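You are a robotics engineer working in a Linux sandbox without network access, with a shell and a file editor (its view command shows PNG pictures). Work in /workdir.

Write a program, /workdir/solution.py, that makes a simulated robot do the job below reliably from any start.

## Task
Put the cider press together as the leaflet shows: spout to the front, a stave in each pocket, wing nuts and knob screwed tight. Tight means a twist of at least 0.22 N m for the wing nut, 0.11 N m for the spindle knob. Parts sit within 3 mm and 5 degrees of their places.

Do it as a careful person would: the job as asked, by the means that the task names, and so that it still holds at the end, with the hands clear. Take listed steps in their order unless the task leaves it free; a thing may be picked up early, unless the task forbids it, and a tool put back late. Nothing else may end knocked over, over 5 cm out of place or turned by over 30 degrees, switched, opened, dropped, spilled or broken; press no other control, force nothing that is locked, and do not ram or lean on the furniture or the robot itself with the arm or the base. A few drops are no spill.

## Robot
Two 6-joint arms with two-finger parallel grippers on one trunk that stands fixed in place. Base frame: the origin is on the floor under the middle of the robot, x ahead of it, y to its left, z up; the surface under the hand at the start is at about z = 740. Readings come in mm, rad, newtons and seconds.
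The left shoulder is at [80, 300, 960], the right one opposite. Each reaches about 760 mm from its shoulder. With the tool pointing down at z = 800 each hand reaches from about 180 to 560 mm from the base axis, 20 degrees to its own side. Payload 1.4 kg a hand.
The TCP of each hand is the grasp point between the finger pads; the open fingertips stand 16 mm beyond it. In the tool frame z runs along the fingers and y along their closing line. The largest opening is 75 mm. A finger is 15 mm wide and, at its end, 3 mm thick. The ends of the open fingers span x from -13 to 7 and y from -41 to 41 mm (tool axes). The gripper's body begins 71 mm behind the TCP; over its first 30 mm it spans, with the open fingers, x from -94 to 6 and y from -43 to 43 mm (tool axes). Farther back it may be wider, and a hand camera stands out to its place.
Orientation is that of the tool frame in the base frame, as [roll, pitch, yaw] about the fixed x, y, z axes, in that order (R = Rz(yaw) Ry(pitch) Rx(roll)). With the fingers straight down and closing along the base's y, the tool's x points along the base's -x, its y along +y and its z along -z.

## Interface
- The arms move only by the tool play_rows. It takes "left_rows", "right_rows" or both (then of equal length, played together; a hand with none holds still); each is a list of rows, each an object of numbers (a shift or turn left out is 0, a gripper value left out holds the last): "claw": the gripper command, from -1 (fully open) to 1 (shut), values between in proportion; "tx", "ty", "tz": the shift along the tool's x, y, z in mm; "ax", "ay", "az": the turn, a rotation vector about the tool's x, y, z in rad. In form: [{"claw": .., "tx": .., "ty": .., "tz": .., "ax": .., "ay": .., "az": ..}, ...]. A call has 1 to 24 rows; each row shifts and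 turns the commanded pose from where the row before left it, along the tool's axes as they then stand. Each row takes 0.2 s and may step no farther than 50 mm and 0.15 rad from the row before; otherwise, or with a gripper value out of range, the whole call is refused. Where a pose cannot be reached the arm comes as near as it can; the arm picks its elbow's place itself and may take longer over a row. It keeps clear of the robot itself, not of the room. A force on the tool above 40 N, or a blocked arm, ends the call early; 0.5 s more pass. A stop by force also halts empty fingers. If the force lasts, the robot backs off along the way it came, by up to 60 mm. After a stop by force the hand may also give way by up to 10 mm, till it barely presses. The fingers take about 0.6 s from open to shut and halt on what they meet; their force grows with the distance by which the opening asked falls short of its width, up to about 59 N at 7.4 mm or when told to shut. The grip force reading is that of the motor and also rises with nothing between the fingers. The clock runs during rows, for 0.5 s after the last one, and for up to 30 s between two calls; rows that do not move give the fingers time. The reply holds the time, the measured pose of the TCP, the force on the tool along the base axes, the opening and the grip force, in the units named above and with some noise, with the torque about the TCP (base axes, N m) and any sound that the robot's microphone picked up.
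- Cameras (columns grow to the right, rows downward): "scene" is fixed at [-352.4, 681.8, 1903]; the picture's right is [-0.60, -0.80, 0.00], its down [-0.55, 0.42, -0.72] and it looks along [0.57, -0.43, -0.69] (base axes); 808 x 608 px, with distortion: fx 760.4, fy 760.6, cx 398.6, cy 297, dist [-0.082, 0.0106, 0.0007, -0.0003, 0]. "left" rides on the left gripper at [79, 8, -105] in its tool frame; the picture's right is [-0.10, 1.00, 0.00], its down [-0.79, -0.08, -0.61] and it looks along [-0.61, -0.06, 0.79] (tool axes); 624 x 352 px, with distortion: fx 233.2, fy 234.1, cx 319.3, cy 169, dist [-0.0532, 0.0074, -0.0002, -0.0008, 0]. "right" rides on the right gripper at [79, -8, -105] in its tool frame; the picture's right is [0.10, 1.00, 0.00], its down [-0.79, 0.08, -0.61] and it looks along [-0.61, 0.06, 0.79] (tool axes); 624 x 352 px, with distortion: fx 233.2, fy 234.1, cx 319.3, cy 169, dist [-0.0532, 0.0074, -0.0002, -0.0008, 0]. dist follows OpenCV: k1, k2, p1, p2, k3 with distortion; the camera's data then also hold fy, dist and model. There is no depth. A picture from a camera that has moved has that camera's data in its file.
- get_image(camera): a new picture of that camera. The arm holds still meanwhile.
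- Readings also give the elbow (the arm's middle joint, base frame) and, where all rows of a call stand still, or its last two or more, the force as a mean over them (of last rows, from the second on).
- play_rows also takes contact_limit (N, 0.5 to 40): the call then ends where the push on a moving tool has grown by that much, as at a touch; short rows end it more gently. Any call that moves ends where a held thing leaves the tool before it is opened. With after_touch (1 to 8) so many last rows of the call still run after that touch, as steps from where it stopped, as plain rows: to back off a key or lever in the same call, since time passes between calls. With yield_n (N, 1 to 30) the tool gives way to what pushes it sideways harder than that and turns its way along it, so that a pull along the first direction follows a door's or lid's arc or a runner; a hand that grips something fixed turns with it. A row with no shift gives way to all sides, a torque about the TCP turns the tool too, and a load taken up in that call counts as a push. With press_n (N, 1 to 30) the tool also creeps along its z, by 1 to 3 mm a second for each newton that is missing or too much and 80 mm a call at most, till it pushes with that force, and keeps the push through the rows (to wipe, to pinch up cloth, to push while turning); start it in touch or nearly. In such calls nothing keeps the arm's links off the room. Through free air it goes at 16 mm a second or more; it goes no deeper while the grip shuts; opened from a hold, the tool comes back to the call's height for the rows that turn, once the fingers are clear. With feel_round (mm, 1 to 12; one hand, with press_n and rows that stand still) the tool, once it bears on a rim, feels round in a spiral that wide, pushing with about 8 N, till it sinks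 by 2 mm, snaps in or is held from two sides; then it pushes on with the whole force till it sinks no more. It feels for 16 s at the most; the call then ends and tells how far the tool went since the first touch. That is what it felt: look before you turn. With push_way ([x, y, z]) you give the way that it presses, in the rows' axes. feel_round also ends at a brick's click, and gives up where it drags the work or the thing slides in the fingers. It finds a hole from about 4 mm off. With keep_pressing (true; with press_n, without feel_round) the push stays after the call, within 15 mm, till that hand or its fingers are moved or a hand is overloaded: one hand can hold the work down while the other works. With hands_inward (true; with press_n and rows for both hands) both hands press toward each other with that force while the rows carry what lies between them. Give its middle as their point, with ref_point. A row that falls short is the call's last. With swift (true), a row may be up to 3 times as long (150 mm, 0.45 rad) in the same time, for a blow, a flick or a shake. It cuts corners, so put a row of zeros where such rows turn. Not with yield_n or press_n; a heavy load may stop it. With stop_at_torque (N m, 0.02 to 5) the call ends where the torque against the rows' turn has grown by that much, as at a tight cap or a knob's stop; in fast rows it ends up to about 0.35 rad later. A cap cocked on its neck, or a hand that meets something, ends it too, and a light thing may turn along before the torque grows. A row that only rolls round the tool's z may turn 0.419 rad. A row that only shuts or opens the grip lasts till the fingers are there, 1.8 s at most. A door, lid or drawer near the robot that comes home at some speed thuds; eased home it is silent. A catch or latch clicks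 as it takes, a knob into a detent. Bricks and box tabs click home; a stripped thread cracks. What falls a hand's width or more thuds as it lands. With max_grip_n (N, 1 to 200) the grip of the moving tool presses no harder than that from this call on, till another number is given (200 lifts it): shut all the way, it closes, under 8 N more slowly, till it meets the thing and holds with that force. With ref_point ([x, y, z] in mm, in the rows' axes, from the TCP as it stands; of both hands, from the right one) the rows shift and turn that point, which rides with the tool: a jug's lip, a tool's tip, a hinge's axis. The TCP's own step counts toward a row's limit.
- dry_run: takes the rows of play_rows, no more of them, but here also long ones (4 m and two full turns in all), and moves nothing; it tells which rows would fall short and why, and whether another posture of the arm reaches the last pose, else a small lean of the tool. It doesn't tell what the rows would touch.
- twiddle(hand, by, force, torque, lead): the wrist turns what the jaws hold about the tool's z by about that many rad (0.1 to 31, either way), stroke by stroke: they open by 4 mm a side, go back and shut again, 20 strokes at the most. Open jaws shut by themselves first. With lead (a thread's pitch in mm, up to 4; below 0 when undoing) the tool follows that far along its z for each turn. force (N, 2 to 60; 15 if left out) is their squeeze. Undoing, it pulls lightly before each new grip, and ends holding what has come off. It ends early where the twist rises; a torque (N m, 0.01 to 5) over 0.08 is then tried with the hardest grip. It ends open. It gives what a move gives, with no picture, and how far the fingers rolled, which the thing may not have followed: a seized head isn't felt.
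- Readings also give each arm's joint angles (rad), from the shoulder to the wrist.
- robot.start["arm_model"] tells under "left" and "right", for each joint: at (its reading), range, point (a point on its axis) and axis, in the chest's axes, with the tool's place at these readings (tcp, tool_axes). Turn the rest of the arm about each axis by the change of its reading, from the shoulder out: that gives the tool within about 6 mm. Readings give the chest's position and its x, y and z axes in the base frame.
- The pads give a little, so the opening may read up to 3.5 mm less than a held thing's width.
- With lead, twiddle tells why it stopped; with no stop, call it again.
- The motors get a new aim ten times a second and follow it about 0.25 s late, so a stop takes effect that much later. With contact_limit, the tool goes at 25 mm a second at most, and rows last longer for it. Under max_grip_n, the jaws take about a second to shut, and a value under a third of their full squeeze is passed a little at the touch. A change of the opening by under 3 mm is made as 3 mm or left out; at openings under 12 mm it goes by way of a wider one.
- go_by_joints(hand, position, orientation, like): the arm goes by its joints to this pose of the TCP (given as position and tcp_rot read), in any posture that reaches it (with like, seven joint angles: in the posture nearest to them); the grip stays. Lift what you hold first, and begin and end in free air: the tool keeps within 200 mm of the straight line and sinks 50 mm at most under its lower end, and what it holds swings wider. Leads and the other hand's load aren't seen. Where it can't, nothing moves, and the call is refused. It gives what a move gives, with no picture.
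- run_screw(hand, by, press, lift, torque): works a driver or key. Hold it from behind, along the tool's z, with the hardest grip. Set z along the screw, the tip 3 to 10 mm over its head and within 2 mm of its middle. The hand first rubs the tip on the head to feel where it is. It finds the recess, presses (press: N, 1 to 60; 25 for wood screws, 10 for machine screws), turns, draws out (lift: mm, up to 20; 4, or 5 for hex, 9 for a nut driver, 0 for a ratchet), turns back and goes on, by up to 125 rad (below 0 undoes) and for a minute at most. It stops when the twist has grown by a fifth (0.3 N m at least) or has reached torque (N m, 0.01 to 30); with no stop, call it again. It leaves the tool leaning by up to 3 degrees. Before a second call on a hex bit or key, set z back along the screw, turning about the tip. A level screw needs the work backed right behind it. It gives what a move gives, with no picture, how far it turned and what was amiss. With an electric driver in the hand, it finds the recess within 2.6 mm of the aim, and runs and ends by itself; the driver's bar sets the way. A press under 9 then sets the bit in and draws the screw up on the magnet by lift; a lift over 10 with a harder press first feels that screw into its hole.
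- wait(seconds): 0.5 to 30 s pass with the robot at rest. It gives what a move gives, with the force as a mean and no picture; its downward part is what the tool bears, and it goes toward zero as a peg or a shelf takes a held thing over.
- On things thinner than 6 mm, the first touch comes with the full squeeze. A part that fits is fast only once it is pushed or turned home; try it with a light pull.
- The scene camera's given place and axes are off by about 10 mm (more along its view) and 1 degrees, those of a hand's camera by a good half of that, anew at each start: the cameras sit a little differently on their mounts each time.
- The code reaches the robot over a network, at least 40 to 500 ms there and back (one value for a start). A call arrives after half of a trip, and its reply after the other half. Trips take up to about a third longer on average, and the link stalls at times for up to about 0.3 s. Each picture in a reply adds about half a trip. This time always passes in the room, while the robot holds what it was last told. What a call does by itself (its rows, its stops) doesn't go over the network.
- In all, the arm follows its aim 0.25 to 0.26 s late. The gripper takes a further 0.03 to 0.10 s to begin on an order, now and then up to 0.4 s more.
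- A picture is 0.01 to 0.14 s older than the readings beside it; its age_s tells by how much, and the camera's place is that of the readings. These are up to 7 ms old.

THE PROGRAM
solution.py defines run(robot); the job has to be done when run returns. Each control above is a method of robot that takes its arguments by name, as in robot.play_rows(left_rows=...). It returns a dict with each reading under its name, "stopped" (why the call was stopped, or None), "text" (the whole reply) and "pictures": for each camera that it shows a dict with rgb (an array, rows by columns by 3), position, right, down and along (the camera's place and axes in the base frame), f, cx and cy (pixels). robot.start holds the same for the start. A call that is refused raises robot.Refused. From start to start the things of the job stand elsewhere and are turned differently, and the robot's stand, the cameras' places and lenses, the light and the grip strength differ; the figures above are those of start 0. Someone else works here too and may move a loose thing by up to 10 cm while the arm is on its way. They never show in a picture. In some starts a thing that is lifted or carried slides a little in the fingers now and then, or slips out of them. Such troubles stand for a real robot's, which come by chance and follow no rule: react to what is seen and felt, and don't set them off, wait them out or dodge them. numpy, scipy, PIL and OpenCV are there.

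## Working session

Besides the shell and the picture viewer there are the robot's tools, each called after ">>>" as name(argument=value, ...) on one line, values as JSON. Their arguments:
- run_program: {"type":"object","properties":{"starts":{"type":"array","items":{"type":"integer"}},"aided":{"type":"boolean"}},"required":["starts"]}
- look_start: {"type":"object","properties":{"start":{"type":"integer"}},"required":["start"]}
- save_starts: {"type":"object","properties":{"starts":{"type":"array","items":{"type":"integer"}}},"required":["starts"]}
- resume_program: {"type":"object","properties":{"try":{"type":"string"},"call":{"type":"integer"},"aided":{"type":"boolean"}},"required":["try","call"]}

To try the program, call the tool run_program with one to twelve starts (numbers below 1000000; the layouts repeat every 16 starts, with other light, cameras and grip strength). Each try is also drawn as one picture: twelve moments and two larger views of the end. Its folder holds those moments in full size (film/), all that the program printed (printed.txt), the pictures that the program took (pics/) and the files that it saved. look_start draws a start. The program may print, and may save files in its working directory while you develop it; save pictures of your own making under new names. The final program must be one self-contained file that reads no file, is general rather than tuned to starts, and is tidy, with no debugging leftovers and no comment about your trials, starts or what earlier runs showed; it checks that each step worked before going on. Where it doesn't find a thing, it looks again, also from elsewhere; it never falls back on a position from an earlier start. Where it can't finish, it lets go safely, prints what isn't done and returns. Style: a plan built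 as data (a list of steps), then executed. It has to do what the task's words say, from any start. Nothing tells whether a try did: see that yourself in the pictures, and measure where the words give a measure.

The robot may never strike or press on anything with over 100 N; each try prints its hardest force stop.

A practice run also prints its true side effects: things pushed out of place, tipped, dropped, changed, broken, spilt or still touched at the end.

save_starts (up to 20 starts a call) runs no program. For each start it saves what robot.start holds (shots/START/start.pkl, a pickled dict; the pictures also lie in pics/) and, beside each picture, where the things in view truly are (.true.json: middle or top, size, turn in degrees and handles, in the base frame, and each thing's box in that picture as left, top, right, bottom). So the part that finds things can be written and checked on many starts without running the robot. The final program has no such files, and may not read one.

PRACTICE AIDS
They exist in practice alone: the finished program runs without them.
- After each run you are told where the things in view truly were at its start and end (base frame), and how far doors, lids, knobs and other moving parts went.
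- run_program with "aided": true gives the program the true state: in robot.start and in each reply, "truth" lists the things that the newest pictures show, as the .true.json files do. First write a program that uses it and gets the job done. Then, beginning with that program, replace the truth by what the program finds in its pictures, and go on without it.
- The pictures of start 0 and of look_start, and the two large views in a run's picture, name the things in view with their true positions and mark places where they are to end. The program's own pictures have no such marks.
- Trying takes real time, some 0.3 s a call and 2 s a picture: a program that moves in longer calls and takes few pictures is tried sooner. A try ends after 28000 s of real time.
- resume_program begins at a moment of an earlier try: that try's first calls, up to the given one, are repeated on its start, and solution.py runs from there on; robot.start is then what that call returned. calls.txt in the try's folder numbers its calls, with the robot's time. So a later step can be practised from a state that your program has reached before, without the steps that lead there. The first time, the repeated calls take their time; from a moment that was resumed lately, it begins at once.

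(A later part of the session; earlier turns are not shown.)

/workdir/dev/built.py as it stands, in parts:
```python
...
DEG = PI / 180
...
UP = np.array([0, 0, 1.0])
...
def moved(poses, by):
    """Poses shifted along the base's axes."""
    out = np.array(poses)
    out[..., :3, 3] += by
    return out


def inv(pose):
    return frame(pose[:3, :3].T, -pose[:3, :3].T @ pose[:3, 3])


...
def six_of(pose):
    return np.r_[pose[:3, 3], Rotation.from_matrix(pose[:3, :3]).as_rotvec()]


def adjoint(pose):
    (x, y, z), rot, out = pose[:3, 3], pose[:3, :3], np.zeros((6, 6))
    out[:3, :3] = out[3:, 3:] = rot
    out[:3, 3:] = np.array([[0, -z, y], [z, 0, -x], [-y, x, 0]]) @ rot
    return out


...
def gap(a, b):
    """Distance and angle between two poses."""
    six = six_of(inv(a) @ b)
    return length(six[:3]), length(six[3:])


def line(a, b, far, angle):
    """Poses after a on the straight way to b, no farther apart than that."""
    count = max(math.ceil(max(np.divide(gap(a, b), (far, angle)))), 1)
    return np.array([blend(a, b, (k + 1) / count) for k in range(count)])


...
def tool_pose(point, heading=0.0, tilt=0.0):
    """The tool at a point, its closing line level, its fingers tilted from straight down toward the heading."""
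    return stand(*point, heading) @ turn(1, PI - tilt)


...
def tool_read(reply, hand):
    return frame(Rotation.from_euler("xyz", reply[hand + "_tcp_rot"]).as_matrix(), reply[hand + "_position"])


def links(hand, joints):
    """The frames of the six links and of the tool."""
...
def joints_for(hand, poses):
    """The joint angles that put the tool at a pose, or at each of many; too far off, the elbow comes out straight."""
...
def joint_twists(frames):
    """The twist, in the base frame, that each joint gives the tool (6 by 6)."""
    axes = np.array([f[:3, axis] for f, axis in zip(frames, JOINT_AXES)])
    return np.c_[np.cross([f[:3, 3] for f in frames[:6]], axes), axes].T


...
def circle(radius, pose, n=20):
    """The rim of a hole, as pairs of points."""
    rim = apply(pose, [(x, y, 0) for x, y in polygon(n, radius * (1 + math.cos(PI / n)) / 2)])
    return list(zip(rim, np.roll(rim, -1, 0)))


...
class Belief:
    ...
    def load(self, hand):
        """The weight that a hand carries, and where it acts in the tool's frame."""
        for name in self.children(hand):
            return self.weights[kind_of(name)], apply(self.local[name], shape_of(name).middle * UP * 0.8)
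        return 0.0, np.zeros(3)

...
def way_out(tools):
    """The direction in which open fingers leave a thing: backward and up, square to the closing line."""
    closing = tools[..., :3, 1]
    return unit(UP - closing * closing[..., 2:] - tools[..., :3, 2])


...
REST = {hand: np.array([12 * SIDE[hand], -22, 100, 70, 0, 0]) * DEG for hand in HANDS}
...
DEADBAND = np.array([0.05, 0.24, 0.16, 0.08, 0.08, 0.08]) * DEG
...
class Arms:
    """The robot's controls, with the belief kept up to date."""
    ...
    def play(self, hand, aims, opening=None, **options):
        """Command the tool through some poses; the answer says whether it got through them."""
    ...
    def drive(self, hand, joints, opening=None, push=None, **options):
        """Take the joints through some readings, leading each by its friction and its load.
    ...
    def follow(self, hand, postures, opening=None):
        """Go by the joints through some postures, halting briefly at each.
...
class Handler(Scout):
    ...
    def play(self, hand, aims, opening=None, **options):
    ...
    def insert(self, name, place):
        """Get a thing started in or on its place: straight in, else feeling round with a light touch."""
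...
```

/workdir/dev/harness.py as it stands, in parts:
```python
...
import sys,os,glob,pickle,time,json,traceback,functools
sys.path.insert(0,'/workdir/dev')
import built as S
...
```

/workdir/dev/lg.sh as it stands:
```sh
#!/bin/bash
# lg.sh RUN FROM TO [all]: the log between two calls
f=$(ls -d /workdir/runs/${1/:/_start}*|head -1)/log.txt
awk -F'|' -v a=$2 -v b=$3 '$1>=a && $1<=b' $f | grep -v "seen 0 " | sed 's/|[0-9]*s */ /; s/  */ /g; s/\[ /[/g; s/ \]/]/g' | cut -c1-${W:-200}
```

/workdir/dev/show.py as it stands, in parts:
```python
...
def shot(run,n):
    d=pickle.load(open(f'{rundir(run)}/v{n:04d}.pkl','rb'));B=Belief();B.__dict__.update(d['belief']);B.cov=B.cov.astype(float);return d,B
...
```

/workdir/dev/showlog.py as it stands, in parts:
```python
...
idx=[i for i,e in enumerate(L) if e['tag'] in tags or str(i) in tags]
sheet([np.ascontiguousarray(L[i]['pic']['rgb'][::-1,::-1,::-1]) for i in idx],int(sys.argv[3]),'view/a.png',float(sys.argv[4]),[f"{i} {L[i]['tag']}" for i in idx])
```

```bash
cd /workdir; cat > dev/t61.py <<'E'
import sys;sys.path.insert(0,'/workdir/dev')
from built import *
import pickle
import matplotlib;matplotlib.use('Agg');import matplotlib.pyplot as plt
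D=pickle.load(open('runs/046_start0/track.pkl','rb'))
pts=list(dict.fromkeys(d[1] for d in D))
fig,ax=plt.subplots(3,6,figsize=(20,10))
for r,p in enumerate(pts):
    E=[d for d in D if d[1]==p]
    for j in range(6):
        for tag,c in (('one','b'),('zero','c'),('three','g'),('ramp','r'),('dither','k'),('creep','m')):
            x=[(b[3][-1][j]-a[4][j])/DEG for a,b in zip(E,E[1:]) if b[2]==tag];y=[(b[4][j]-b[3][-1][j])/DEG for a,b in zip(E,E[1:]) if b[2]==tag]
            ax[r,j].plot(x,y,c+'.',ms=5)
        ax[r,j].set_title(f'{p} J{j+1}');ax[r,j].grid()
plt.tight_layout();plt.savefig('view/a.png',dpi=80)
E
python dev/t61.py 2>&1 | tail -3
```

```text
    import matplotlib;matplotlib.use('Agg');import matplotlib.pyplot as plt
    ^^^^^^^^^^^^^^^^^
ModuleNotFoundError: No module named 'matplotlib'
```

```bash
cd /workdir; cat > dev/plot.py <<'E'
import numpy as np,cv2
COL=dict(b=(255,0,0),c=(200,200,0),g=(0,160,0),r=(0,0,255),k=(0,0,0),m=(255,0,255))
def panel(series,xl,yl,title,w=260,h=230,step=(0.5,0.25)):
    im=np.full((h,w,3),255,np.uint8);X=lambda x:int((x-xl[0])/(xl[1]-xl[0])*w);Y=lambda y:int(h-(y-yl[0])/(yl[1]-yl[0])*h)
    for x in np.arange(np.ceil(xl[0]/step[0]),xl[1]/step[0]):cv2.line(im,(X(x*step[0]),0),(X(x*step[0]),h),(150,)*3 if x==0 else (225,)*3)
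    for y in np.arange(np.ceil(yl[0]/step[1]),yl[1]/step[1]):cv2.line(im,(0,Y(y*step[1])),(w,Y(y*step[1])),(150,)*3 if y==0 else (225,)*3)
    for xs,ys,c in series:
        for x,y in zip(xs,ys):cv2.circle(im,(X(x),Y(y)),2,COL[c],-1)
    cv2.putText(im,title,(4,14),0,0.45,(0,0,0));cv2.rectangle(im,(0,0),(w-1,h-1),(0,0,0));return im
def save(rows,f='/workdir/view/a.png'):cv2.imwrite(f,np.vstack([np.hstack(r) for r in rows]))
E
cat > dev/t61.py <<'E'
import sys;sys.path.insert(0,'/workdir/dev')
from built import *
import pickle,plot
D=pickle.load(open('runs/046_start0/track.pkl','rb'))
pts=list(dict.fromkeys(d[1] for d in D));rows=[]
for r,p in enumerate(pts):
    E=[d for d in D if d[1]==p];row=[]
    for j in range(6):
        m=np.mean([d[4][j]-d[3][-1][j] for d in E]);S=[]
        for tag,c in (('one','b'),('zero','c'),('three','g'),('ramp','r'),('dither','k'),('creep','m')):
            x=[(b[3][-1][j]+m-a[4][j])/DEG for a,b in zip(E,E[1:]) if b[2]==tag];y=[(b[4][j]-b[3][-1][j]-m)/DEG for a,b in zip(E,E[1:]) if b[2]==tag]
            S.append((x,y,c))
        row.append(plot.panel(S,(-1.3,1.3),(-.8,.8),f'{p} J{j+1} {m/DEG:.2f}'))
    rows.append(row)
plot.save(rows)
E
python dev/t61.py 2>&1 | tail -3
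```

```text
(no output)
```

View /workdir/view/a.png

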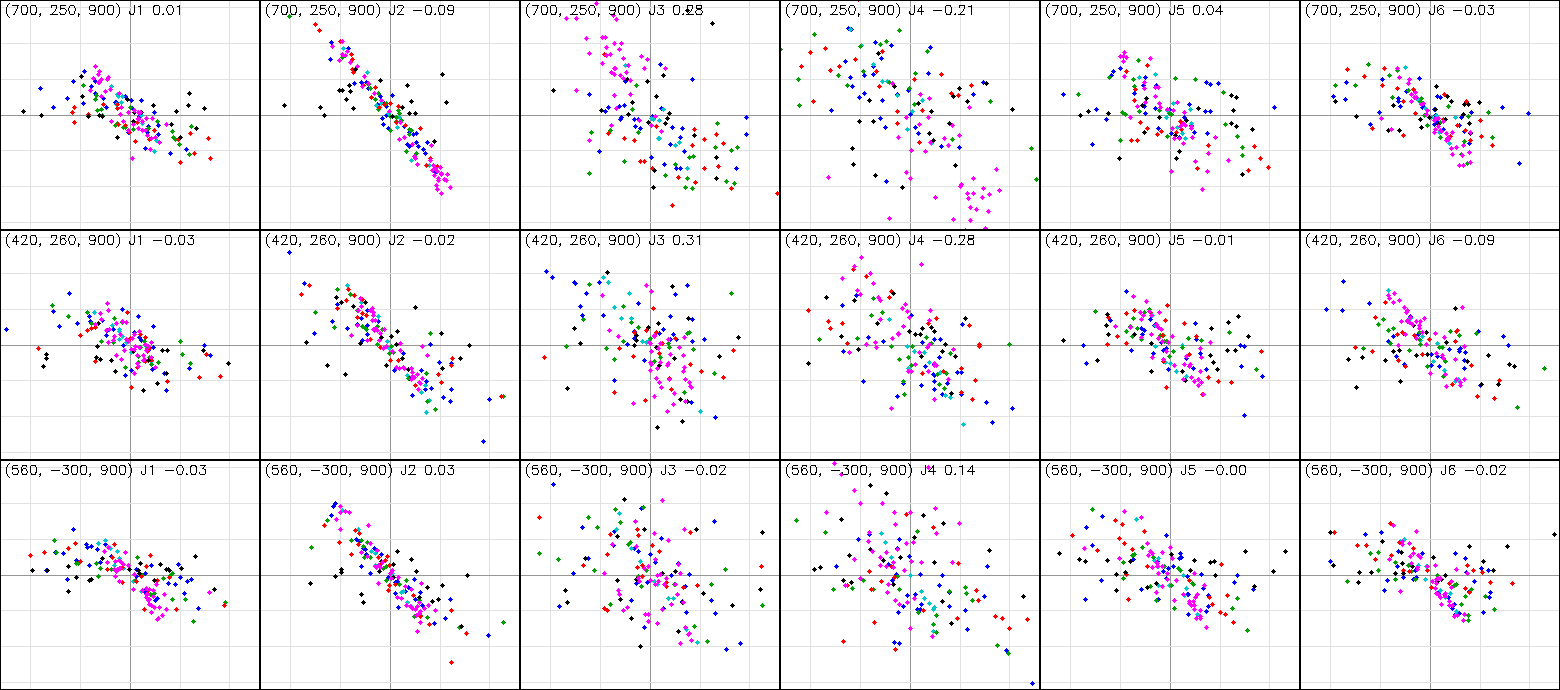

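```bash
cd /workdir; cat > dev/t62.py <<'E'
import sys;sys.path.insert(0,'/workdir/dev')
from built import *
import pickle
np.set_printoptions(precision=2,suppress=True,linewidth=200,floatmode='fixed',sign=' ')
D=pickle.load(open('runs/046_start0/track.pkl','rb'))
pts=list(dict.fromkeys(d[1] for d in D))
for p in pts:
    E=[d for d in D if d[1]==p]
    for tag in ('one','zero','three','ramp','dither','creep'):
        e=np.array([np.array(d[5])-links(d[0],d[3][-1])[-1][:3,3] for d in E if d[2]==tag]);mv=np.array([np.array(b[5])-a[5] for a,b in zip(E,E[1:]) if b[2]==tag])
        print(p,tag,'mean',e.mean(0),'std',e.std(0),'moved rms',np.sqrt((mv**2).mean(0)))
E=[d for d in D if d[1]==pts[1]];q0=E[-40][3][-1]
for a,b in zip(E[-40:],E[-39:]): print((b[3][-1][0]-q0[0])/DEG//0.01/100,(b[4]-q0)/DEG,np.array(b[5])-a[5])
E
python dev/t62.py 2>&1 | tail -60
```

```text
(700, 250, 900) one mean [-0.65  0.19 -0.37] std [ 0.80  1.65  2.72] moved rms [ 1.52  3.81  2.99]
(700, 250, 900) zero mean [-0.64  0.24 -0.26] std [ 0.63  1.42  2.51] moved rms [ 0.46  0.70  0.52]
(700, 250, 900) three mean [-0.14 -0.70  0.32] std [ 0.63  1.13  2.20] moved rms [ 1.55  2.50  2.63]
(700, 250, 900) ramp mean [-0.28 -0.80 -0.78] std [ 0.59  1.11  2.68] moved rms [ 1.92  4.07  3.02]
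(700, 250, 900) dither mean [-0.61  0.39 -1.71] std [ 0.86  0.78  1.45] moved rms [ 2.49  5.60  6.97]
(700, 250, 900) creep mean [-0.62  0.30 -0.22] std [ 0.55  1.27  3.29] moved rms [ 0.74  0.96  1.51]
(420, 260, 900) one mean [-0.67  0.19 -1.56] std [ 0.99  0.98  1.37] moved rms [ 3.08  2.76  2.79]
(420, 260, 900) zero mean [-0.57  0.20 -1.38] std [ 0.97  0.83  1.24] moved rms [ 0.04  0.33  0.11]
(420, 260, 900) three mean [-0.59 -0.26 -1.46] std [ 0.83  0.90  1.51] moved rms [ 2.69  2.08  2.48]
(420, 260, 900) ramp mean [-0.54 -0.47 -1.33] std [ 0.72  0.91  1.23] moved rms [ 3.94  2.58  3.27]
(420, 260, 900) dither mean [-0.79 -0.85 -1.29] std [ 0.80  0.64  0.56] moved rms [ 3.58  4.08  3.04]
(420, 260, 900) creep mean [-0.37  0.03 -0.71] std [ 0.53  0.50  1.02] moved rms [ 0.89  0.66  0.87]
(560, -300, 900) one mean [-0.05  0.11 -0.56] std [ 0.94  1.16  2.10] moved rms [ 1.59  3.47  2.67]
(560, -300, 900) zero mean [-0.07  0.55 -0.52] std [ 0.74  0.99  2.05] moved rms [ 0.04  0.40  0.11]
(560, -300, 900) three mean [-0.31 -0.39 -0.48] std [ 0.77  1.18  2.01] moved rms [ 3.07  3.33  3.65]
(560, -300, 900) ramp mean [-0.35 -0.05 -0.56] std [ 0.65  1.05  1.75] moved rms [ 2.49  2.85  2.62]
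(560, -300, 900) dither mean [-0.76 -0.15 -0.16] std [ 0.59  0.46  1.36] moved rms [ 3.67  4.14  5.28]
(560, -300, 900) creep mean [-0.71 -0.81 -0.24] std [ 0.57  0.95  2.07] moved rms [ 0.96  1.39  1.16]
0.06 [-0.12  0.21  0.03  0.02 -0.05 -0.23] [-1.40  0.10  0.00]
0.12 [ 0.11  0.14  0.14 -0.11  0.03 -0.07] [ 0.20  1.30  0.00]
0.18 [-0.04  0.12  0.54 -0.28 -0.07 -0.20] [-1.60 -0.60 -1.70]
0.24 [ 0.06  0.18  0.50 -0.16  0.04 -0.09] [-0.30  0.40 -0.30]
0.3 [ 0.18  0.12  0.62 -0.16  0.04 -0.07] [-0.50  0.90 -0.20]
0.36 [ 0.23  0.16  0.73 -0.05  0.09  0.26] [-1.00  0.50 -0.80]
0.42 [ 0.39  0.18  0.74  0.15  0.32  0.27] [-0.90  0.40 -0.30]
0.48 [ 0.44  0.15  0.85  0.07  0.34  0.31] [-0.20  0.30 -0.30]
0.54 [ 0.43  0.45  0.72  0.44  0.38  0.36] [-1.20  0.00 -1.40]
0.6 [ 0.50  0.43  0.78  0.40  0.36  0.30] [-0.10  0.40 -0.10]
0.66 [ 0.52  0.40  1.01  0.20  0.37  0.33] [-0.40  0.20 -0.80]
0.72 [ 0.65  0.44  1.40  0.07  0.36  0.37] [-1.60  1.00 -2.00]
0.78 [ 0.85  0.53  1.14  0.47  0.79  0.95] [-0.20  0.40  0.50]
0.84 [ 0.85  0.56  1.16  0.51  0.69  0.91] [-0.30  0.30 -0.30]
0.9 [ 0.92  0.87  0.85  1.18  0.76  0.97] [-1.40  0.40 -0.70]
0.96 [ 0.90  0.79  0.97  1.04  0.80  1.00] [ 0.00 -0.20  0.00]
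1.02 [ 0.97  0.84  1.09  0.92  0.78  1.02] [-0.20  0.50 -0.80]
1.08 [ 0.92  0.84  1.37  0.89  0.82  1.00] [-1.50 -0.30 -1.30]
1.14 [ 1.10  0.92  1.28  1.10  1.11  1.13] [-0.40  0.40 -0.10]
1.08 [ 1.01  0.90  1.26  1.11  1.03  1.04] [ 0.00 -0.40  0.20]
1.02 [ 1.02  1.01  1.09  1.17  1.03  1.04] [ 0.60  0.00  0.10]
0.96 [ 0.83  0.92  0.81  1.30  0.97  1.01] [ 1.10 -1.10  1.80]
0.9 [ 0.95  0.88  0.95  1.09  1.00  1.00] [ 0.20  0.60 -0.30]
0.84 [ 0.74  0.93  0.91  0.94  0.74  1.01] [ 0.70 -0.60 -0.10]
0.78 [ 0.72  0.88  0.94  0.51  0.82  0.69] [ 1.60 -0.70  0.40]
0.72 [ 0.85  0.87  1.00  0.57  0.83  0.82] [-0.50  0.90 -0.30]
0.66 [ 0.65  0.68  1.38 -0.06  0.72  0.65] [ 0.60 -1.10 -0.30]
0.6 [ 0.73  0.66  1.25  0.09  0.73  0.67] [ 0.20  0.50  0.60]
0.54 [ 0.80  0.64  0.95  0.25  0.76  0.61] [ 1.10  0.20  1.50]
0.48 [ 0.60  0.72  0.38  0.48  0.69  0.56] [ 2.00 -1.30  2.10]
0.42 [ 0.50  0.64  0.57  0.13  0.46  0.55] [ 0.50  0.00 -0.30]
0.36 [ 0.36  0.67  0.40  0.37  0.39  0.44] [-0.20 -0.70  0.50]
0.3 [ 0.34  0.35  0.54  0.04  0.51  0.38] [ 0.90 -0.60  1.40]
0.24 [ 0.36  0.32  0.37  0.22  0.41  0.39] [ 0.30  0.40  0.90]
0.18 [ 0.39  0.26  0.19  0.24  0.47  0.40] [ 1.00 -0.10  1.20]
0.12 [ 0.31  0.33  0.01  0.34  0.45  0.33] [ 0.40 -0.50  0.40]
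0.06 [ 0.21  0.31 -0.03  0.33  0.17  0.33] [ 0.30  0.10  0.30]
0.0 [ 0.07  0.12  0.23 -0.33  0.19  0.26] [ 1.40 -1.10  0.30]
-0.07 [-0.03  0.16  0.11 -0.15  0.13  0.17] [-0.20 -0.50  0.20]
```

```bash
cd /workdir; cat > dev/t63.py <<'E'
import sys;sys.path.insert(0,'/workdir/dev')
from show import *
np.set_printoptions(precision=2,suppress=True,linewidth=200)
for run,n,h in (('045:125',463,'left'),('045:125',465,'left'),('040:101',505,'left'),('040:107',634,'right'),('045:117',769,'right'),('045:119',23,'left'),('040:100',495,'right'),('040:107',389,'right')):
    d,B=shot(run,n);print(run,n,B.joints[h]/DEG,B.errors[h][:6]/DEG,B.errors[h][12:15])
E
python dev/t63.py; W=190 dev/lg.sh 045:117 765 775 | grep -v "ok sup";W=190 dev/lg.sh 040:107 631 640 | grep -v "ok sup"; W=190 dev/lg.sh 045:119 20 30 | grep -v "ok sup"
```

```text
045:125 463 [-11.27  59.47  48.4   22.65  45.34  32.69] [ 0.33  0.54 -0.28  3.97  1.06  3.35] [14.83  2.65 -3.2 ]
045:125 465 [-12.58  64.51  44.22  21.26  44.48  31.68] [ 0.34  0.55 -0.3   3.98  1.07  3.34] [14.9   2.66 -3.23]
040:101 505 [ 15.73  77.96  44.33 -21.24   2.9   -0.63] [-0.74  0.02 -0.02 -1.5  -2.64  0.67] [-2.46 -3.61 -1.  ]
040:107 634 [55.21 60.74 58.93 71.27 -6.56 17.11] [ 0.21  0.32 -0.15 -3.35  1.27 -1.8 ] [-2.76  1.18  0.97]
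045:117 769 [ 30.    62.53  53.82  64.44  -7.41 -72.42] [-0.68  0.29 -0.34 -2.88 -2.82 -4.34] [-8.05 -1.12  0.22]
045:119 23 [-20.88  59.21  59.    35.79 -28.9  -43.9 ] [ 0.44 -0.08  0.6   1.39  1.51 -1.6 ] [ 6.86  7.82 -2.54]
040:100 495 [-12.96  69.21  45.3   28.7   38.76  46.95] [ 0.57  0.05 -0.43  3.61  1.9  -1.7 ] [16.46  3.82 -4.69]
040:107 389 [ 15.41  71.49  38.92  50.38 -47.42 -58.66] [ 0.1   0.31 -0.07 -3.22  1.25 -1.76] [-5.09  0.66  0.58]
765 play 24 r [488.9 -79.5 804.3] F[-7.6 -4.2 -0.2] T[-0.04, 0.03, 0.0] w57.0
766 play 1 r [489.1 -79.7 804.6] F[-1.7 -0.7 -0.7] T[-0.01, 0.02, -0.02] w57.0
766 lag [0.1 -0.8 0.7 -0.5 0.1 -0.1] sag [-0.1 0. -0.4 0.7 -0. -0.]
768 play 4 r [489. -75.6 782.6] F[-0.9 -0.2 0.9] T[0.01, 0.0, 0.02] w57.0
770 play 3 r [487.5 -73.4 760.6] F[-2.8 -2. -0.5] T[-0.01, -0.01, 0.0] w57.0
771 play 1 r [489. -73. 763.7] F[1.4 0.9 -0.6] T[0.0, -0.03, 0.02] w57.0
772 play 1 r [486.3 -75.6 759.5] F[2.6 1.2 -1.5] T[-0.01, -0.02, 0.03] w57.0
773 play 2 r [488.8 -71.6 763.5] F[-1.7 -1.2 -0.6] T[0.02, 0.0, 0.0] w57.0
774 play 1 r [488.6 -71.5 763.4] F[0.4 0.2 -1.] T[-0.01, 0.03, 0.02] w44.5
775 play 4 r [488.8 -71.3 783.6] F[0.5 0.5 -1.] T[0.02, -0.01, 0.03] w44.5
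631 play 1 r [273. 54.4 824.9] F[-3.1 -5.3 0.] T[0.02, -0.03, 0.04] w22.0
632 R pan NO sup 0.47 seen 633 sur 43 [-0.8 -0.4 -1.5] [-0. 0.1 0.]
633 play 3 r [265.8 52. 794.4] F[-5. -7.4 0.7] T[0.0, -0.05, 0.0] w22.0
635 play 2 r [263.1 52.3 775.] F[-4.6 -6.6 1.5] T[0.01, -0.02, 0.0] w22.0
636 play 1 r [265.1 54.1 775.8] F[-0.8 0. -0.3] T[-0.01, 0.0, 0.01] w22.0
637 play 1 r [263.9 51.2 772.5] F[2.4 2.2 -1.1] T[-0.04, 0.02, 0.0] w22.0
638 play 1 r [267.1 56.3 777.9] F[-1.2 -2. 0.1] T[-0.01, 0.0, -0.04] w22.0
639 play 1 r [267.1 56.2 778.4] F[-2.2 -2.1 -0.8] T[0.01, 0.01, 0.03] w9.9
640 play 3 r [268. 57. 798.3] F[-3.7 -6.2 -0.2] T[0.04, -0.06, -0.03] w9.9
20 play 23 l [595. 138.4 827.6] F[1.4 -0.6 0.1] T[0.01, 0.05, -0.02] w47.9
20 lag [0.1 -0.3 0.1 0. -0.1 -0.1] sag [-0. -0.1 -0.1 -0. -0. 0.]
22 play 4 l [607.3 148.7 807.6] F[1.6 0.1 0.2] T[-0.02, -0.02, 0.01] w47.9
24 play 3 l [611.6 152.9 787.2] F[-8.5 3.1 1.3] T[-0.03, -0.09, 0.04] w47.9
25 play 1 l [612.4 152.1 786.9] F[-2.7 0.8 0.6] T[-0.06, -0.03, -0.03] w47.9
26 play 1 l [610.3 152.3 783.1] F[1. -1.6 0.4] T[0.01, -0.01, 0.02] w47.9
27 play 2 l [612.8 149.9 789.1] F[-0.6 0.8 -0.4] T[-0.01, 0.01, -0.02] w47.9
28 play 1 l [612.6 150.8 788.7] F[1.5 0. 1.6] T[0.04, 0.07, -0.04] w33.7
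29 play 4 l [608.5 153.7 798.] F[0.7 -0.3 -6.4] T[0.0, -0.07, -0.02] w33.7
30 hold yoke left True [2.8 0. 2.] [-0.3 0.1 0.3]
30 PUT yoke cradle [0. 0. 9.2] yaw 180 tilt 40 drop 0.0
30 travel left
```

```bash
cd /workdir; cat > solution.py <<'E'
import sys;sys.path.insert(0,'/workdir/dev')
from built import *
import pickle
def run(robot):
    A=Arms(robot);B=A.belief;rng=np.random.default_rng(1);out=[]
    def err(hand,T):
        M=tool_read(A.reply,hand);return np.r_[M[:3,3]-T[:3,3],gap(M,T)[1]/DEG]
    def wls(hand,T,stiff):
        q=B.joints[hand];fr=links(hand,q);J=adjoint(inv(fr[-1]))@joint_twists(fr);W=np.r_[1,1,1,[1/(0.5*DEG)]*3]
        e=six_of(inv(fr[-1])@T)*W;J=J*W[:,None]
        return np.linalg.solve(J.T@J+np.diag(1/(np.array(stiff)*DEG)**2),J.T@e)
    def cmd(hand,qs):A.play(hand,list(links(hand,np.array(qs))[-1]))
    for hand,point,heading,tilt in (('left',(700,250,900),-10,60),('left',(420,260,900),-20,20),('right',(560,-300,900),40,40)):
        T0=tool_pose(point,heading*DEG,tilt*DEG);A.follow(hand,[joints_for(hand,moved(T0,30*UP))])
        for k in range(12):
          for c in range(6):
            T=moved(T0,rng.normal(0,5,3));qt=joints_for(hand,T)
            A.drive(hand,joints_for(hand,line(tool_read(A.reply,hand),moved(T,22*way_out(T)+rng.normal(0,1.5,3)),32,0.11)))
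            q=B.joints[hand]
            A.drive(hand,joints_for(hand,line(tool_read(A.reply,hand),T,12,0.11)));side=np.sign(qt-q);E=[err(hand,T)]
            for it in range(3):
                q=B.joints[hand];qa=joints_for(hand,A.aim[hand])
                if c==0:A.drive(hand,qt[None])
                if c==1:cmd(hand,[qa+qt-q])
                if c==2:cmd(hand,[qa+wls(hand,T,(.5,.03,.5,.5,.5,.5))])
                if c==3:
                    d=wls(hand,T,(.5,.03,.5,.5,.5,.5));new=np.where(np.abs(d)>0.04*DEG,np.sign(d),side)
                    cmd(hand,[qa+d+np.array([.05,0,.08,.08,.06,.06])*DEG*(new-side)]);side=new
                if c==4:
                    amp=np.array([.25,.75,.45,.3,.25,.25])*DEG;cmd(hand,[qt+A.sag[hand]+a*amp for a in (1,-.85,.7,-.5,.25,0)]);A.sag[hand]+=0.6*(qt-B.joints[hand])
                if c==5:
                    goal=qt+A.sag[hand]+DEADBAND*np.clip((qt-q)/(0.15*DEG),-1,1);cmd(hand,np.linspace(qa,goal,4)[1:])
                E.append(err(hand,T))
            out.append((point,c,np.array(E)))
    pickle.dump(out,open('track.pkl','wb'))
E
cat > dev/t64.py <<'E'
import sys,pickle,numpy as np,glob
np.set_printoptions(precision=2,suppress=True,linewidth=200,floatmode='fixed')
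D=sum((pickle.load(open(f,'rb')) for f in glob.glob(f'runs/{sys.argv[1]}*/track.pkl')),[])
for p in [*dict.fromkeys(d[0] for d in D),None]:
    for c in sorted({d[1] for d in D}):
        E=np.array([d[2] for d in D if p in (None,d[0]) and d[1]==c]);n=np.linalg.norm(E[:,:,:3],axis=2)
        stop=np.array([next((x for x in r if x<1.2),r[-1]) for r in n])
        print(p,c,'rms',np.sqrt((n**2).mean(0)),'max',n.max(0),'deg %.2f'%E[:,-1,3].mean(),'stop rms %.2f max %.2f'%(np.sqrt((stop**2).mean()),stop.max()))
E
```

```text
(no output)
```

>>> run_program(starts=[0,3])

```text
start 0: the program ran to its end; ended at 1494 s after 1083 calls; force stops 0; side effects: none; picture: runs/047_start0/film.png
truly, at the start (base frame, mm): juice pan middle [364.0, -302.0, 752.0], turned 85.0 degrees; oak stave middle [307.0, 337.0, 796.0], turned -96.0 degrees; oak stave middle [303.0, 303.0, 796.0], turned -96.0 degrees; oak stave middle [300.0, 269.0, 796.0], turned -96.0 degrees; oak stave middle [296.0, 235.0, 796.0], turned -96.0 degrees; oak stave middle [293.0, 201.0, 796.0], turned -96.0 degrees; oak stave middle [371.0, 313.0, 796.0], turned -96.0 degrees; oak stave middle [367.0, 279.0, 796.0], turned -96.0 degrees; oak stave middle [364.0, 245.0, 796.0], turned -96.0 degrees; oak stave middle [360.0, 211.0, 796.0], turned -96.0 degrees; basket hoop middle [613.0, 237.0, 750.0], turned 102.0 degrees; pressing plate middle [519.0, 449.0, 790.0], turned 140.0 degrees; press yoke middle [679.0, 59.0, 792.0], turned -178.0 degrees; post washer middle [309.0, 16.0, 755.0], turned -79.0 degrees; post washer middle [319.0, -35.0, 755.0], turned -79.0 degrees; hand wheel middle [545.0, -217.0, 746.0], turned -88.0 degrees
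truly, at the end (base frame, mm): juice pan middle [364.0, -302.0, 752.0], turned 85.0 degrees; oak stave middle [307.0, 337.0, 796.0], turned -96.0 degrees; oak stave middle [303.0, 303.0, 796.0], turned -96.0 degrees; oak stave middle [300.0, 269.0, 796.0], turned -96.0 degrees; oak stave middle [296.0, 235.0, 796.0], turned -96.0 degrees; oak stave middle [293.0, 201.0, 796.0], turned -96.0 degrees; oak stave middle [371.0, 313.0, 796.0], turned -96.0 degrees; oak stave middle [367.0, 279.0, 796.0], turned -96.0 degrees; oak stave middle [364.0, 245.0, 796.0], turned -96.0 degrees; oak stave middle [360.0, 211.0, 796.0], turned -96.0 degrees; basket hoop middle [613.0, 237.0, 750.0], turned 102.0 degrees; pressing plate middle [519.0, 449.0, 790.0], turned 140.0 degrees; press yoke middle [679.0, 59.0, 792.0], turned -178.0 degrees; post washer middle [309.0, 16.0, 755.0], turned -79.0 degrees; post washer middle [319.0, -35.0, 755.0], turned -79.0 degrees; hand wheel middle [545.0, -217.0, 746.0], turned -88.0 degrees

start 3: the program ran to its end; ended at 1499 s after 1083 calls; force stops 0; side effects: none; picture: runs/047_start3/film.png
truly, at the start (base frame, mm): juice pan middle [359.0, -318.0, 752.0], turned -98.0 degrees; oak stave middle [363.0, 375.0, 796.0], turned -98.0 degrees; oak stave middle [358.0, 341.0, 796.0], turned -98.0 degrees; oak stave middle [353.0, 308.0, 796.0], turned -98.0 degrees; oak stave middle [348.0, 274.0, 796.0], turned -98.0 degrees; oak stave middle [343.0, 240.0, 796.0], turned -98.0 degrees; oak stave middle [426.0, 348.0, 796.0], turned -98.0 degrees; oak stave middle [421.0, 315.0, 796.0], turned -98.0 degrees; oak stave middle [416.0, 281.0, 796.0], turned -98.0 degrees; oak stave middle [411.0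, 248.0, 796.0], turned -98.0 degrees; basket hoop middle [566.0, 237.0, 750.0], turned -2.0 degrees; pressing plate middle [625.0, 397.0, 790.0], turned -100.0 degrees; press yoke middle [692.0, 3.0, 791.0], turned 117.0 degrees; post washer middle [324.0, 47.0, 755.0], turned -100.0 degrees; post washer middle [315.0, -5.0, 755.0], turned -100.0 degrees; hand wheel middle [613.0, -254.0, 746.0], turned -73.0 degrees
truly, at the end (base frame, mm): juice pan middle [359.0, -318.0, 752.0], turned -98.0 degrees; oak stave middle [363.0, 375.0, 796.0], turned -98.0 degrees; oak stave middle [358.0, 341.0, 796.0], turned -98.0 degrees; oak stave middle [353.0, 308.0, 796.0], turned -98.0 degrees; oak stave middle [348.0, 274.0, 796.0], turned -98.0 degrees; oak stave middle [343.0, 240.0, 796.0], turned -98.0 degrees; oak stave middle [426.0, 348.0, 796.0], turned -98.0 degrees; oak stave middle [421.0, 315.0, 796.0], turned -98.0 degrees; oak stave middle [416.0, 281.0, 796.0], turned -98.0 degrees; oak stave middle [411.0, 248.0, 796.0], turned -98.0 degrees; basket hoop middle [566.0, 237.0, 750.0], turned -2.0 degrees; pressing plate middle [625.0, 397.0, 790.0], turned -100.0 degrees; press yoke middle [692.0, 3.0, 791.0], turned 117.0 degrees; post washer middle [324.0, 47.0, 755.0], turned -100.0 degrees; post washer middle [315.0, -5.0, 755.0], turned -100.0 degrees; hand wheel middle [613.0, -254.0, 746.0], turned -73.0 degrees
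```

```bash
cd /workdir; python dev/t64.py 047
```

```text
(700, 250, 900) 0 rms [3.39 1.96 1.70 1.30] max [8.08 3.73 3.67 2.54] deg 0.21 stop rms 1.22 max 2.54
(700, 250, 900) 1 rms [2.62 2.10 1.87 1.88] max [4.34 3.88 4.82 4.65] deg 0.21 stop rms 1.69 max 4.65
(700, 250, 900) 2 rms [3.41 2.39 1.70 1.61] max [6.81 4.46 3.85 3.11] deg 0.23 stop rms 1.51 max 3.11
(700, 250, 900) 3 rms [3.55 1.85 1.53 1.44] max [7.68 4.13 3.35 2.78] deg 0.24 stop rms 1.09 max 1.86
(700, 250, 900) 4 rms [3.12 2.11 2.17 2.21] max [5.69 3.81 4.59 3.94] deg 0.22 stop rms 1.87 max 3.94
(700, 250, 900) 5 rms [2.60 1.94 2.02 1.95] max [4.25 4.77 5.31 5.18] deg 0.23 stop rms 1.76 max 5.18
(420, 260, 900) 0 rms [1.94 1.03 1.02 0.89] max [5.18 2.05 2.01 1.30] deg 0.22 stop rms 0.88 max 1.23
(420, 260, 900) 1 rms [1.57 1.82 1.47 1.27] max [2.56 3.87 2.74 2.35] deg 0.23 stop rms 0.96 max 1.41
(420, 260, 900) 2 rms [1.52 1.65 1.55 1.25] max [2.24 3.85 3.01 2.09] deg 0.24 stop rms 1.01 max 2.09
(420, 260, 900) 3 rms [1.63 1.42 1.25 0.91] max [3.33 2.97 2.18 1.35] deg 0.30 stop rms 0.92 max 1.18
(420, 260, 900) 4 rms [1.44 1.39 1.67 1.25] max [3.03 2.04 3.36 2.11] deg 0.22 stop rms 0.85 max 1.85
(420, 260, 900) 5 rms [1.28 1.19 0.99 0.91] max [2.14 2.06 1.67 1.62] deg 0.21 stop rms 0.90 max 1.62
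(560, -300, 900) 0 rms [1.79 1.33 1.31 1.33] max [3.23 2.58 2.68 3.07] deg 0.16 stop rms 0.97 max 1.71
(560, -300, 900) 1 rms [2.04 2.17 1.99 1.87] max [4.18 4.70 3.11 2.85] deg 0.24 stop rms 1.31 max 2.10
(560, -300, 900) 2 rms [1.90 1.28 1.22 1.55] max [3.26 1.77 2.56 3.52] deg 0.23 stop rms 1.05 max 1.61
(560, -300, 900) 3 rms [1.82 1.60 1.55 1.95] max [3.01 3.47 3.17 5.97] deg 0.29 stop rms 1.38 max 3.31
(560, -300, 900) 4 rms [2.01 2.06 1.81 1.87] max [3.61 4.08 3.70 4.20] deg 0.22 stop rms 1.20 max 2.70
(560, -300, 900) 5 rms [1.97 1.15 1.31 1.19] max [3.81 1.91 2.21 1.97] deg 0.21 stop rms 0.96 max 1.61
None 0 rms [2.48 1.49 1.37 1.19] max [8.08 3.73 3.67 3.07] deg 0.20 stop rms 1.03 max 2.54
None 1 rms [2.12 2.04 1.79 1.70] max [4.34 4.70 4.82 4.65] deg 0.23 stop rms 1.35 max 4.65
None 2 rms [2.42 1.83 1.51 1.48] max [6.81 4.46 3.85 3.52] deg 0.24 stop rms 1.21 max 3.11
None 3 rms [2.49 1.63 1.45 1.50] max [7.68 4.13 3.35 5.97] deg 0.27 stop rms 1.14 max 3.31
None 4 rms [2.30 1.88 1.90 1.82] max [5.69 4.08 4.59 4.20] deg 0.22 stop rms 1.37 max 3.94
None 5 rms [2.03 1.47 1.50 1.42] max [4.25 4.77 5.31 5.18] deg 0.22 stop rms 1.27 max 5.18
```

```bash
cd /workdir; cat > solution.py <<'E'
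import sys;sys.path.insert(0,'/workdir/dev')
from built import *
import pickle
def run(robot):
    A=Arms(robot);B=A.belief;rng=np.random.default_rng(1);out=[];hand='left'
    def err(hand,T):
        M=tool_read(A.reply,hand);return np.r_[M[:3,3]-T[:3,3],gap(M,T)[1]/DEG]
    def cmd(hand,qs):A.play(hand,list(links(hand,np.array(qs))[-1]))
    A.follow(hand,[np.r_[65*DEG,REST[hand][1:]]])
    for n,q in enumerate(([65,52,58.9,71.3,-6.6,17],[65,60,44.2,21.3,44.5,31.7],[65,53,53.8,64.4,-7.4,-72])):
        T0=links(hand,np.array(q)*DEG)[-1];A.follow(hand,[joints_for(hand,moved(T0,30*UP))])
        for k in range(8):
          for c in (0,6,7):
            T=moved(T0,rng.normal(0,4,3));qt=joints_for(hand,T)
            A.drive(hand,joints_for(hand,line(tool_read(A.reply,hand),moved(T,22*way_out(T)+rng.normal(0,1.5,3)),32,0.11)))
            A.drive(hand,joints_for(hand,line(tool_read(A.reply,hand),T,12,0.11)));E=[err(hand,T)];Q=[np.r_[(B.joints[hand]-qt),joints_for(hand,A.aim[hand])-qt]/DEG]
            for it in range(4):
                q=B.joints[hand];qa=joints_for(hand,A.aim[hand])
                if c==0:A.drive(hand,qt[None])
                else:
                    goal=qt+A.sag[hand]+DEADBAND*np.clip((qt-q)/(0.15*DEG),-1,1);cmd(hand,np.linspace(qa,goal,4 if c==6 else 2)[1:])
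                    short=qt-B.joints[hand];A.sag[hand]+=short*np.where(short*(qt-q)>0,0.8,0.2)
                E.append(err(hand,T));Q.append(np.r_[(B.joints[hand]-qt),joints_for(hand,A.aim[hand])-qt]/DEG)
            out.append((n,c,np.array(E),np.array(Q)))
    pickle.dump(out,open('track.pkl','wb'))
E
```

```text
(no output)
```

>>> run_program(starts=[107,125])

```text
start 107: the program ran to its end; ended at 580 s after 438 calls; force stops 0; side effects: none; picture: runs/048_start107/film.png
truly, at the start (base frame, mm): juice pan middle [325.0, -327.0, 752.0], turned 91.0 degrees; oak stave middle [309.0, 328.0, 796.0], turned -88.0 degrees; oak stave middle [310.0, 294.0, 796.0], turned -88.0 degrees; oak stave middle [312.0, 260.0, 796.0], turned -88.0 degrees; oak stave middle [313.0, 226.0, 796.0], turned -88.0 degrees; oak stave middle [314.0, 192.0, 796.0], turned -88.0 degrees; oak stave middle [376.0, 313.0, 796.0], turned -88.0 degrees; oak stave middle [377.0, 279.0, 796.0], turned -88.0 degrees; oak stave middle [378.0, 245.0, 796.0], turned -88.0 degrees; oak stave middle [379.0, 211.0, 796.0], turned -88.0 degrees; basket hoop middle [517.0, 250.0, 750.0], turned -86.0 degrees; pressing plate middle [333.0, 425.0, 790.0], turned -10.0 degrees; press yoke middle [626.0, 23.0, 792.0], turned 171.0 degrees; post washer middle [326.0, -17.0, 755.0], turned -97.0 degrees; post washer middle [320.0, -69.0, 755.0], turned -97.0 degrees; hand wheel middle [553.0, -259.0, 746.0], turned -91.0 degrees
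truly, at the end (base frame, mm): juice pan middle [325.0, -327.0, 752.0], turned 91.0 degrees; oak stave middle [309.0, 328.0, 796.0], turned -88.0 degrees; oak stave middle [310.0, 294.0, 796.0], turned -88.0 degrees; oak stave middle [312.0, 260.0, 796.0], turned -88.0 degrees; oak stave middle [313.0, 226.0, 796.0], turned -88.0 degrees; oak stave middle [314.0, 192.0, 796.0], turned -88.0 degrees; oak stave middle [376.0, 313.0, 796.0], turned -88.0 degrees; oak stave middle [377.0, 279.0, 796.0], turned -88.0 degrees; oak stave middle [378.0, 245.0, 796.0], turned -88.0 degrees; oak stave middle [379.0, 211.0, 796.0], turned -88.0 degrees; basket hoop middle [517.0, 250.0, 750.0], turned -86.0 degrees; pressing plate middle [333.0, 425.0, 790.0], turned -10.0 degrees; press yoke middle [626.0, 23.0, 792.0], turned 171.0 degrees; post washer middle [326.0, -17.0, 755.0], turned -97.0 degrees; post washer middle [320.0, -69.0, 755.0], turned -97.0 degrees; hand wheel middle [553.0, -259.0, 746.0], turned -91.0 degrees

start 125: the program ran to its end; ended at 492 s after 439 calls; force stops 0; side effects: none; picture: runs/048_start125/film.png
truly, at the start (base frame, mm): juice pan middle [434.0, -297.0, 752.0], turned 103.0 degrees; oak stave middle [437.0, 374.0, 796.0], turned -102.0 degrees; oak stave middle [430.0, 341.0, 796.0], turned -102.0 degrees; oak stave middle [423.0, 308.0, 796.0], turned -102.0 degrees; oak stave middle [416.0, 274.0, 796.0], turned -102.0 degrees; oak stave middle [409.0, 241.0, 796.0], turned -102.0 degrees; oak stave middle [498.0, 344.0, 796.0], turned -102.0 degrees; oak stave middle [491.0, 311.0, 796.0], turned -102.0 degrees; oak stave middle [484.0, 278.0, 796.0], turned -102.0 degrees; oak stave middle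 [477.0, 244.0, 796.0], turned -102.0 degrees; basket hoop middle [649.0, 268.0, 750.0], turned -121.0 degrees; pressing plate middle [756.0, 448.0, 790.0], turned 23.0 degrees; press yoke middle [672.0, 22.0, 797.0], turned 14.0 degrees; post washer middle [407.0, 32.0, 755.0], turned -73.0 degrees; post washer middle [422.0, -18.0, 755.0], turned -73.0 degrees; hand wheel middle [648.0, -191.0, 746.0], turned -92.0 degrees
truly, at the end (base frame, mm): juice pan middle [434.0, -297.0, 752.0], turned 103.0 degrees; oak stave middle [437.0, 374.0, 796.0], turned -102.0 degrees; oak stave middle [430.0, 341.0, 796.0], turned -102.0 degrees; oak stave middle [423.0, 308.0, 796.0], turned -102.0 degrees; oak stave middle [416.0, 274.0, 796.0], turned -102.0 degrees; oak stave middle [409.0, 241.0, 796.0], turned -102.0 degrees; oak stave middle [498.0, 344.0, 796.0], turned -102.0 degrees; oak stave middle [491.0, 311.0, 796.0], turned -102.0 degrees; oak stave middle [484.0, 278.0, 796.0], turned -102.0 degrees; oak stave middle [477.0, 244.0, 796.0], turned -102.0 degrees; basket hoop middle [649.0, 268.0, 750.0], turned -121.0 degrees; pressing plate middle [756.0, 448.0, 790.0], turned 23.0 degrees; press yoke middle [672.0, 22.0, 797.0], turned 14.0 degrees; post washer middle [407.0, 32.0, 755.0], turned -73.0 degrees; post washer middle [422.0, -18.0, 755.0], turned -73.0 degrees; hand wheel middle [648.0, -191.0, 746.0], turned -92.0 degrees
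```

```bash
cd /workdir; python dev/t64.py 048
```

```text
0 0 rms [2.37 1.95 1.35 1.40 1.51] max [4.92 3.69 1.98 3.12 2.59] deg 0.20 stop rms 1.18 max 2.59
0 6 rms [1.99 2.12 1.56 1.56 1.17] max [3.31 4.31 3.08 3.25 2.05] deg 0.19 stop rms 1.01 max 1.81
0 7 rms [2.30 1.74 1.56 2.05 1.34] max [5.26 5.16 2.75 4.53 2.16] deg 0.26 stop rms 0.88 max 1.17
1 0 rms [4.43 2.18 3.03 3.46 3.13] max [6.13 4.95 7.84 7.06 8.06] deg 0.30 stop rms 2.73 max 8.06
1 6 rms [4.80 2.60 2.58 2.40 2.96] max [9.42 6.93 6.36 3.75 6.01] deg 0.34 stop rms 1.88 max 5.06
1 7 rms [3.76 2.77 2.80 1.98 3.10] max [5.23 5.40 6.43 4.09 5.80] deg 0.26 stop rms 2.66 max 5.80
2 0 rms [2.89 2.00 1.70 2.14 1.97] max [5.72 5.03 4.31 4.62 4.65] deg 0.22 stop rms 0.94 max 1.18
2 6 rms [1.90 1.71 1.90 1.59 1.56] max [3.91 2.74 3.33 2.72 3.87] deg 0.19 stop rms 0.80 max 1.59
2 7 rms [2.96 1.25 1.73 1.64 1.71] max [6.72 2.43 2.83 2.80 3.66] deg 0.29 stop rms 0.88 max 1.16
None 0 rms [3.35 2.05 2.15 2.48 2.30] max [6.13 5.03 7.84 7.06 8.06] deg 0.24 stop rms 1.80 max 8.06
None 6 rms [3.20 2.18 2.06 1.89 2.04] max [9.42 6.93 6.36 3.75 6.01] deg 0.24 stop rms 1.31 max 5.06
None 7 rms [3.06 2.02 2.10 1.90 2.19] max [6.72 5.40 6.43 4.53 5.80] deg 0.27 stop rms 1.70 max 5.80
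```

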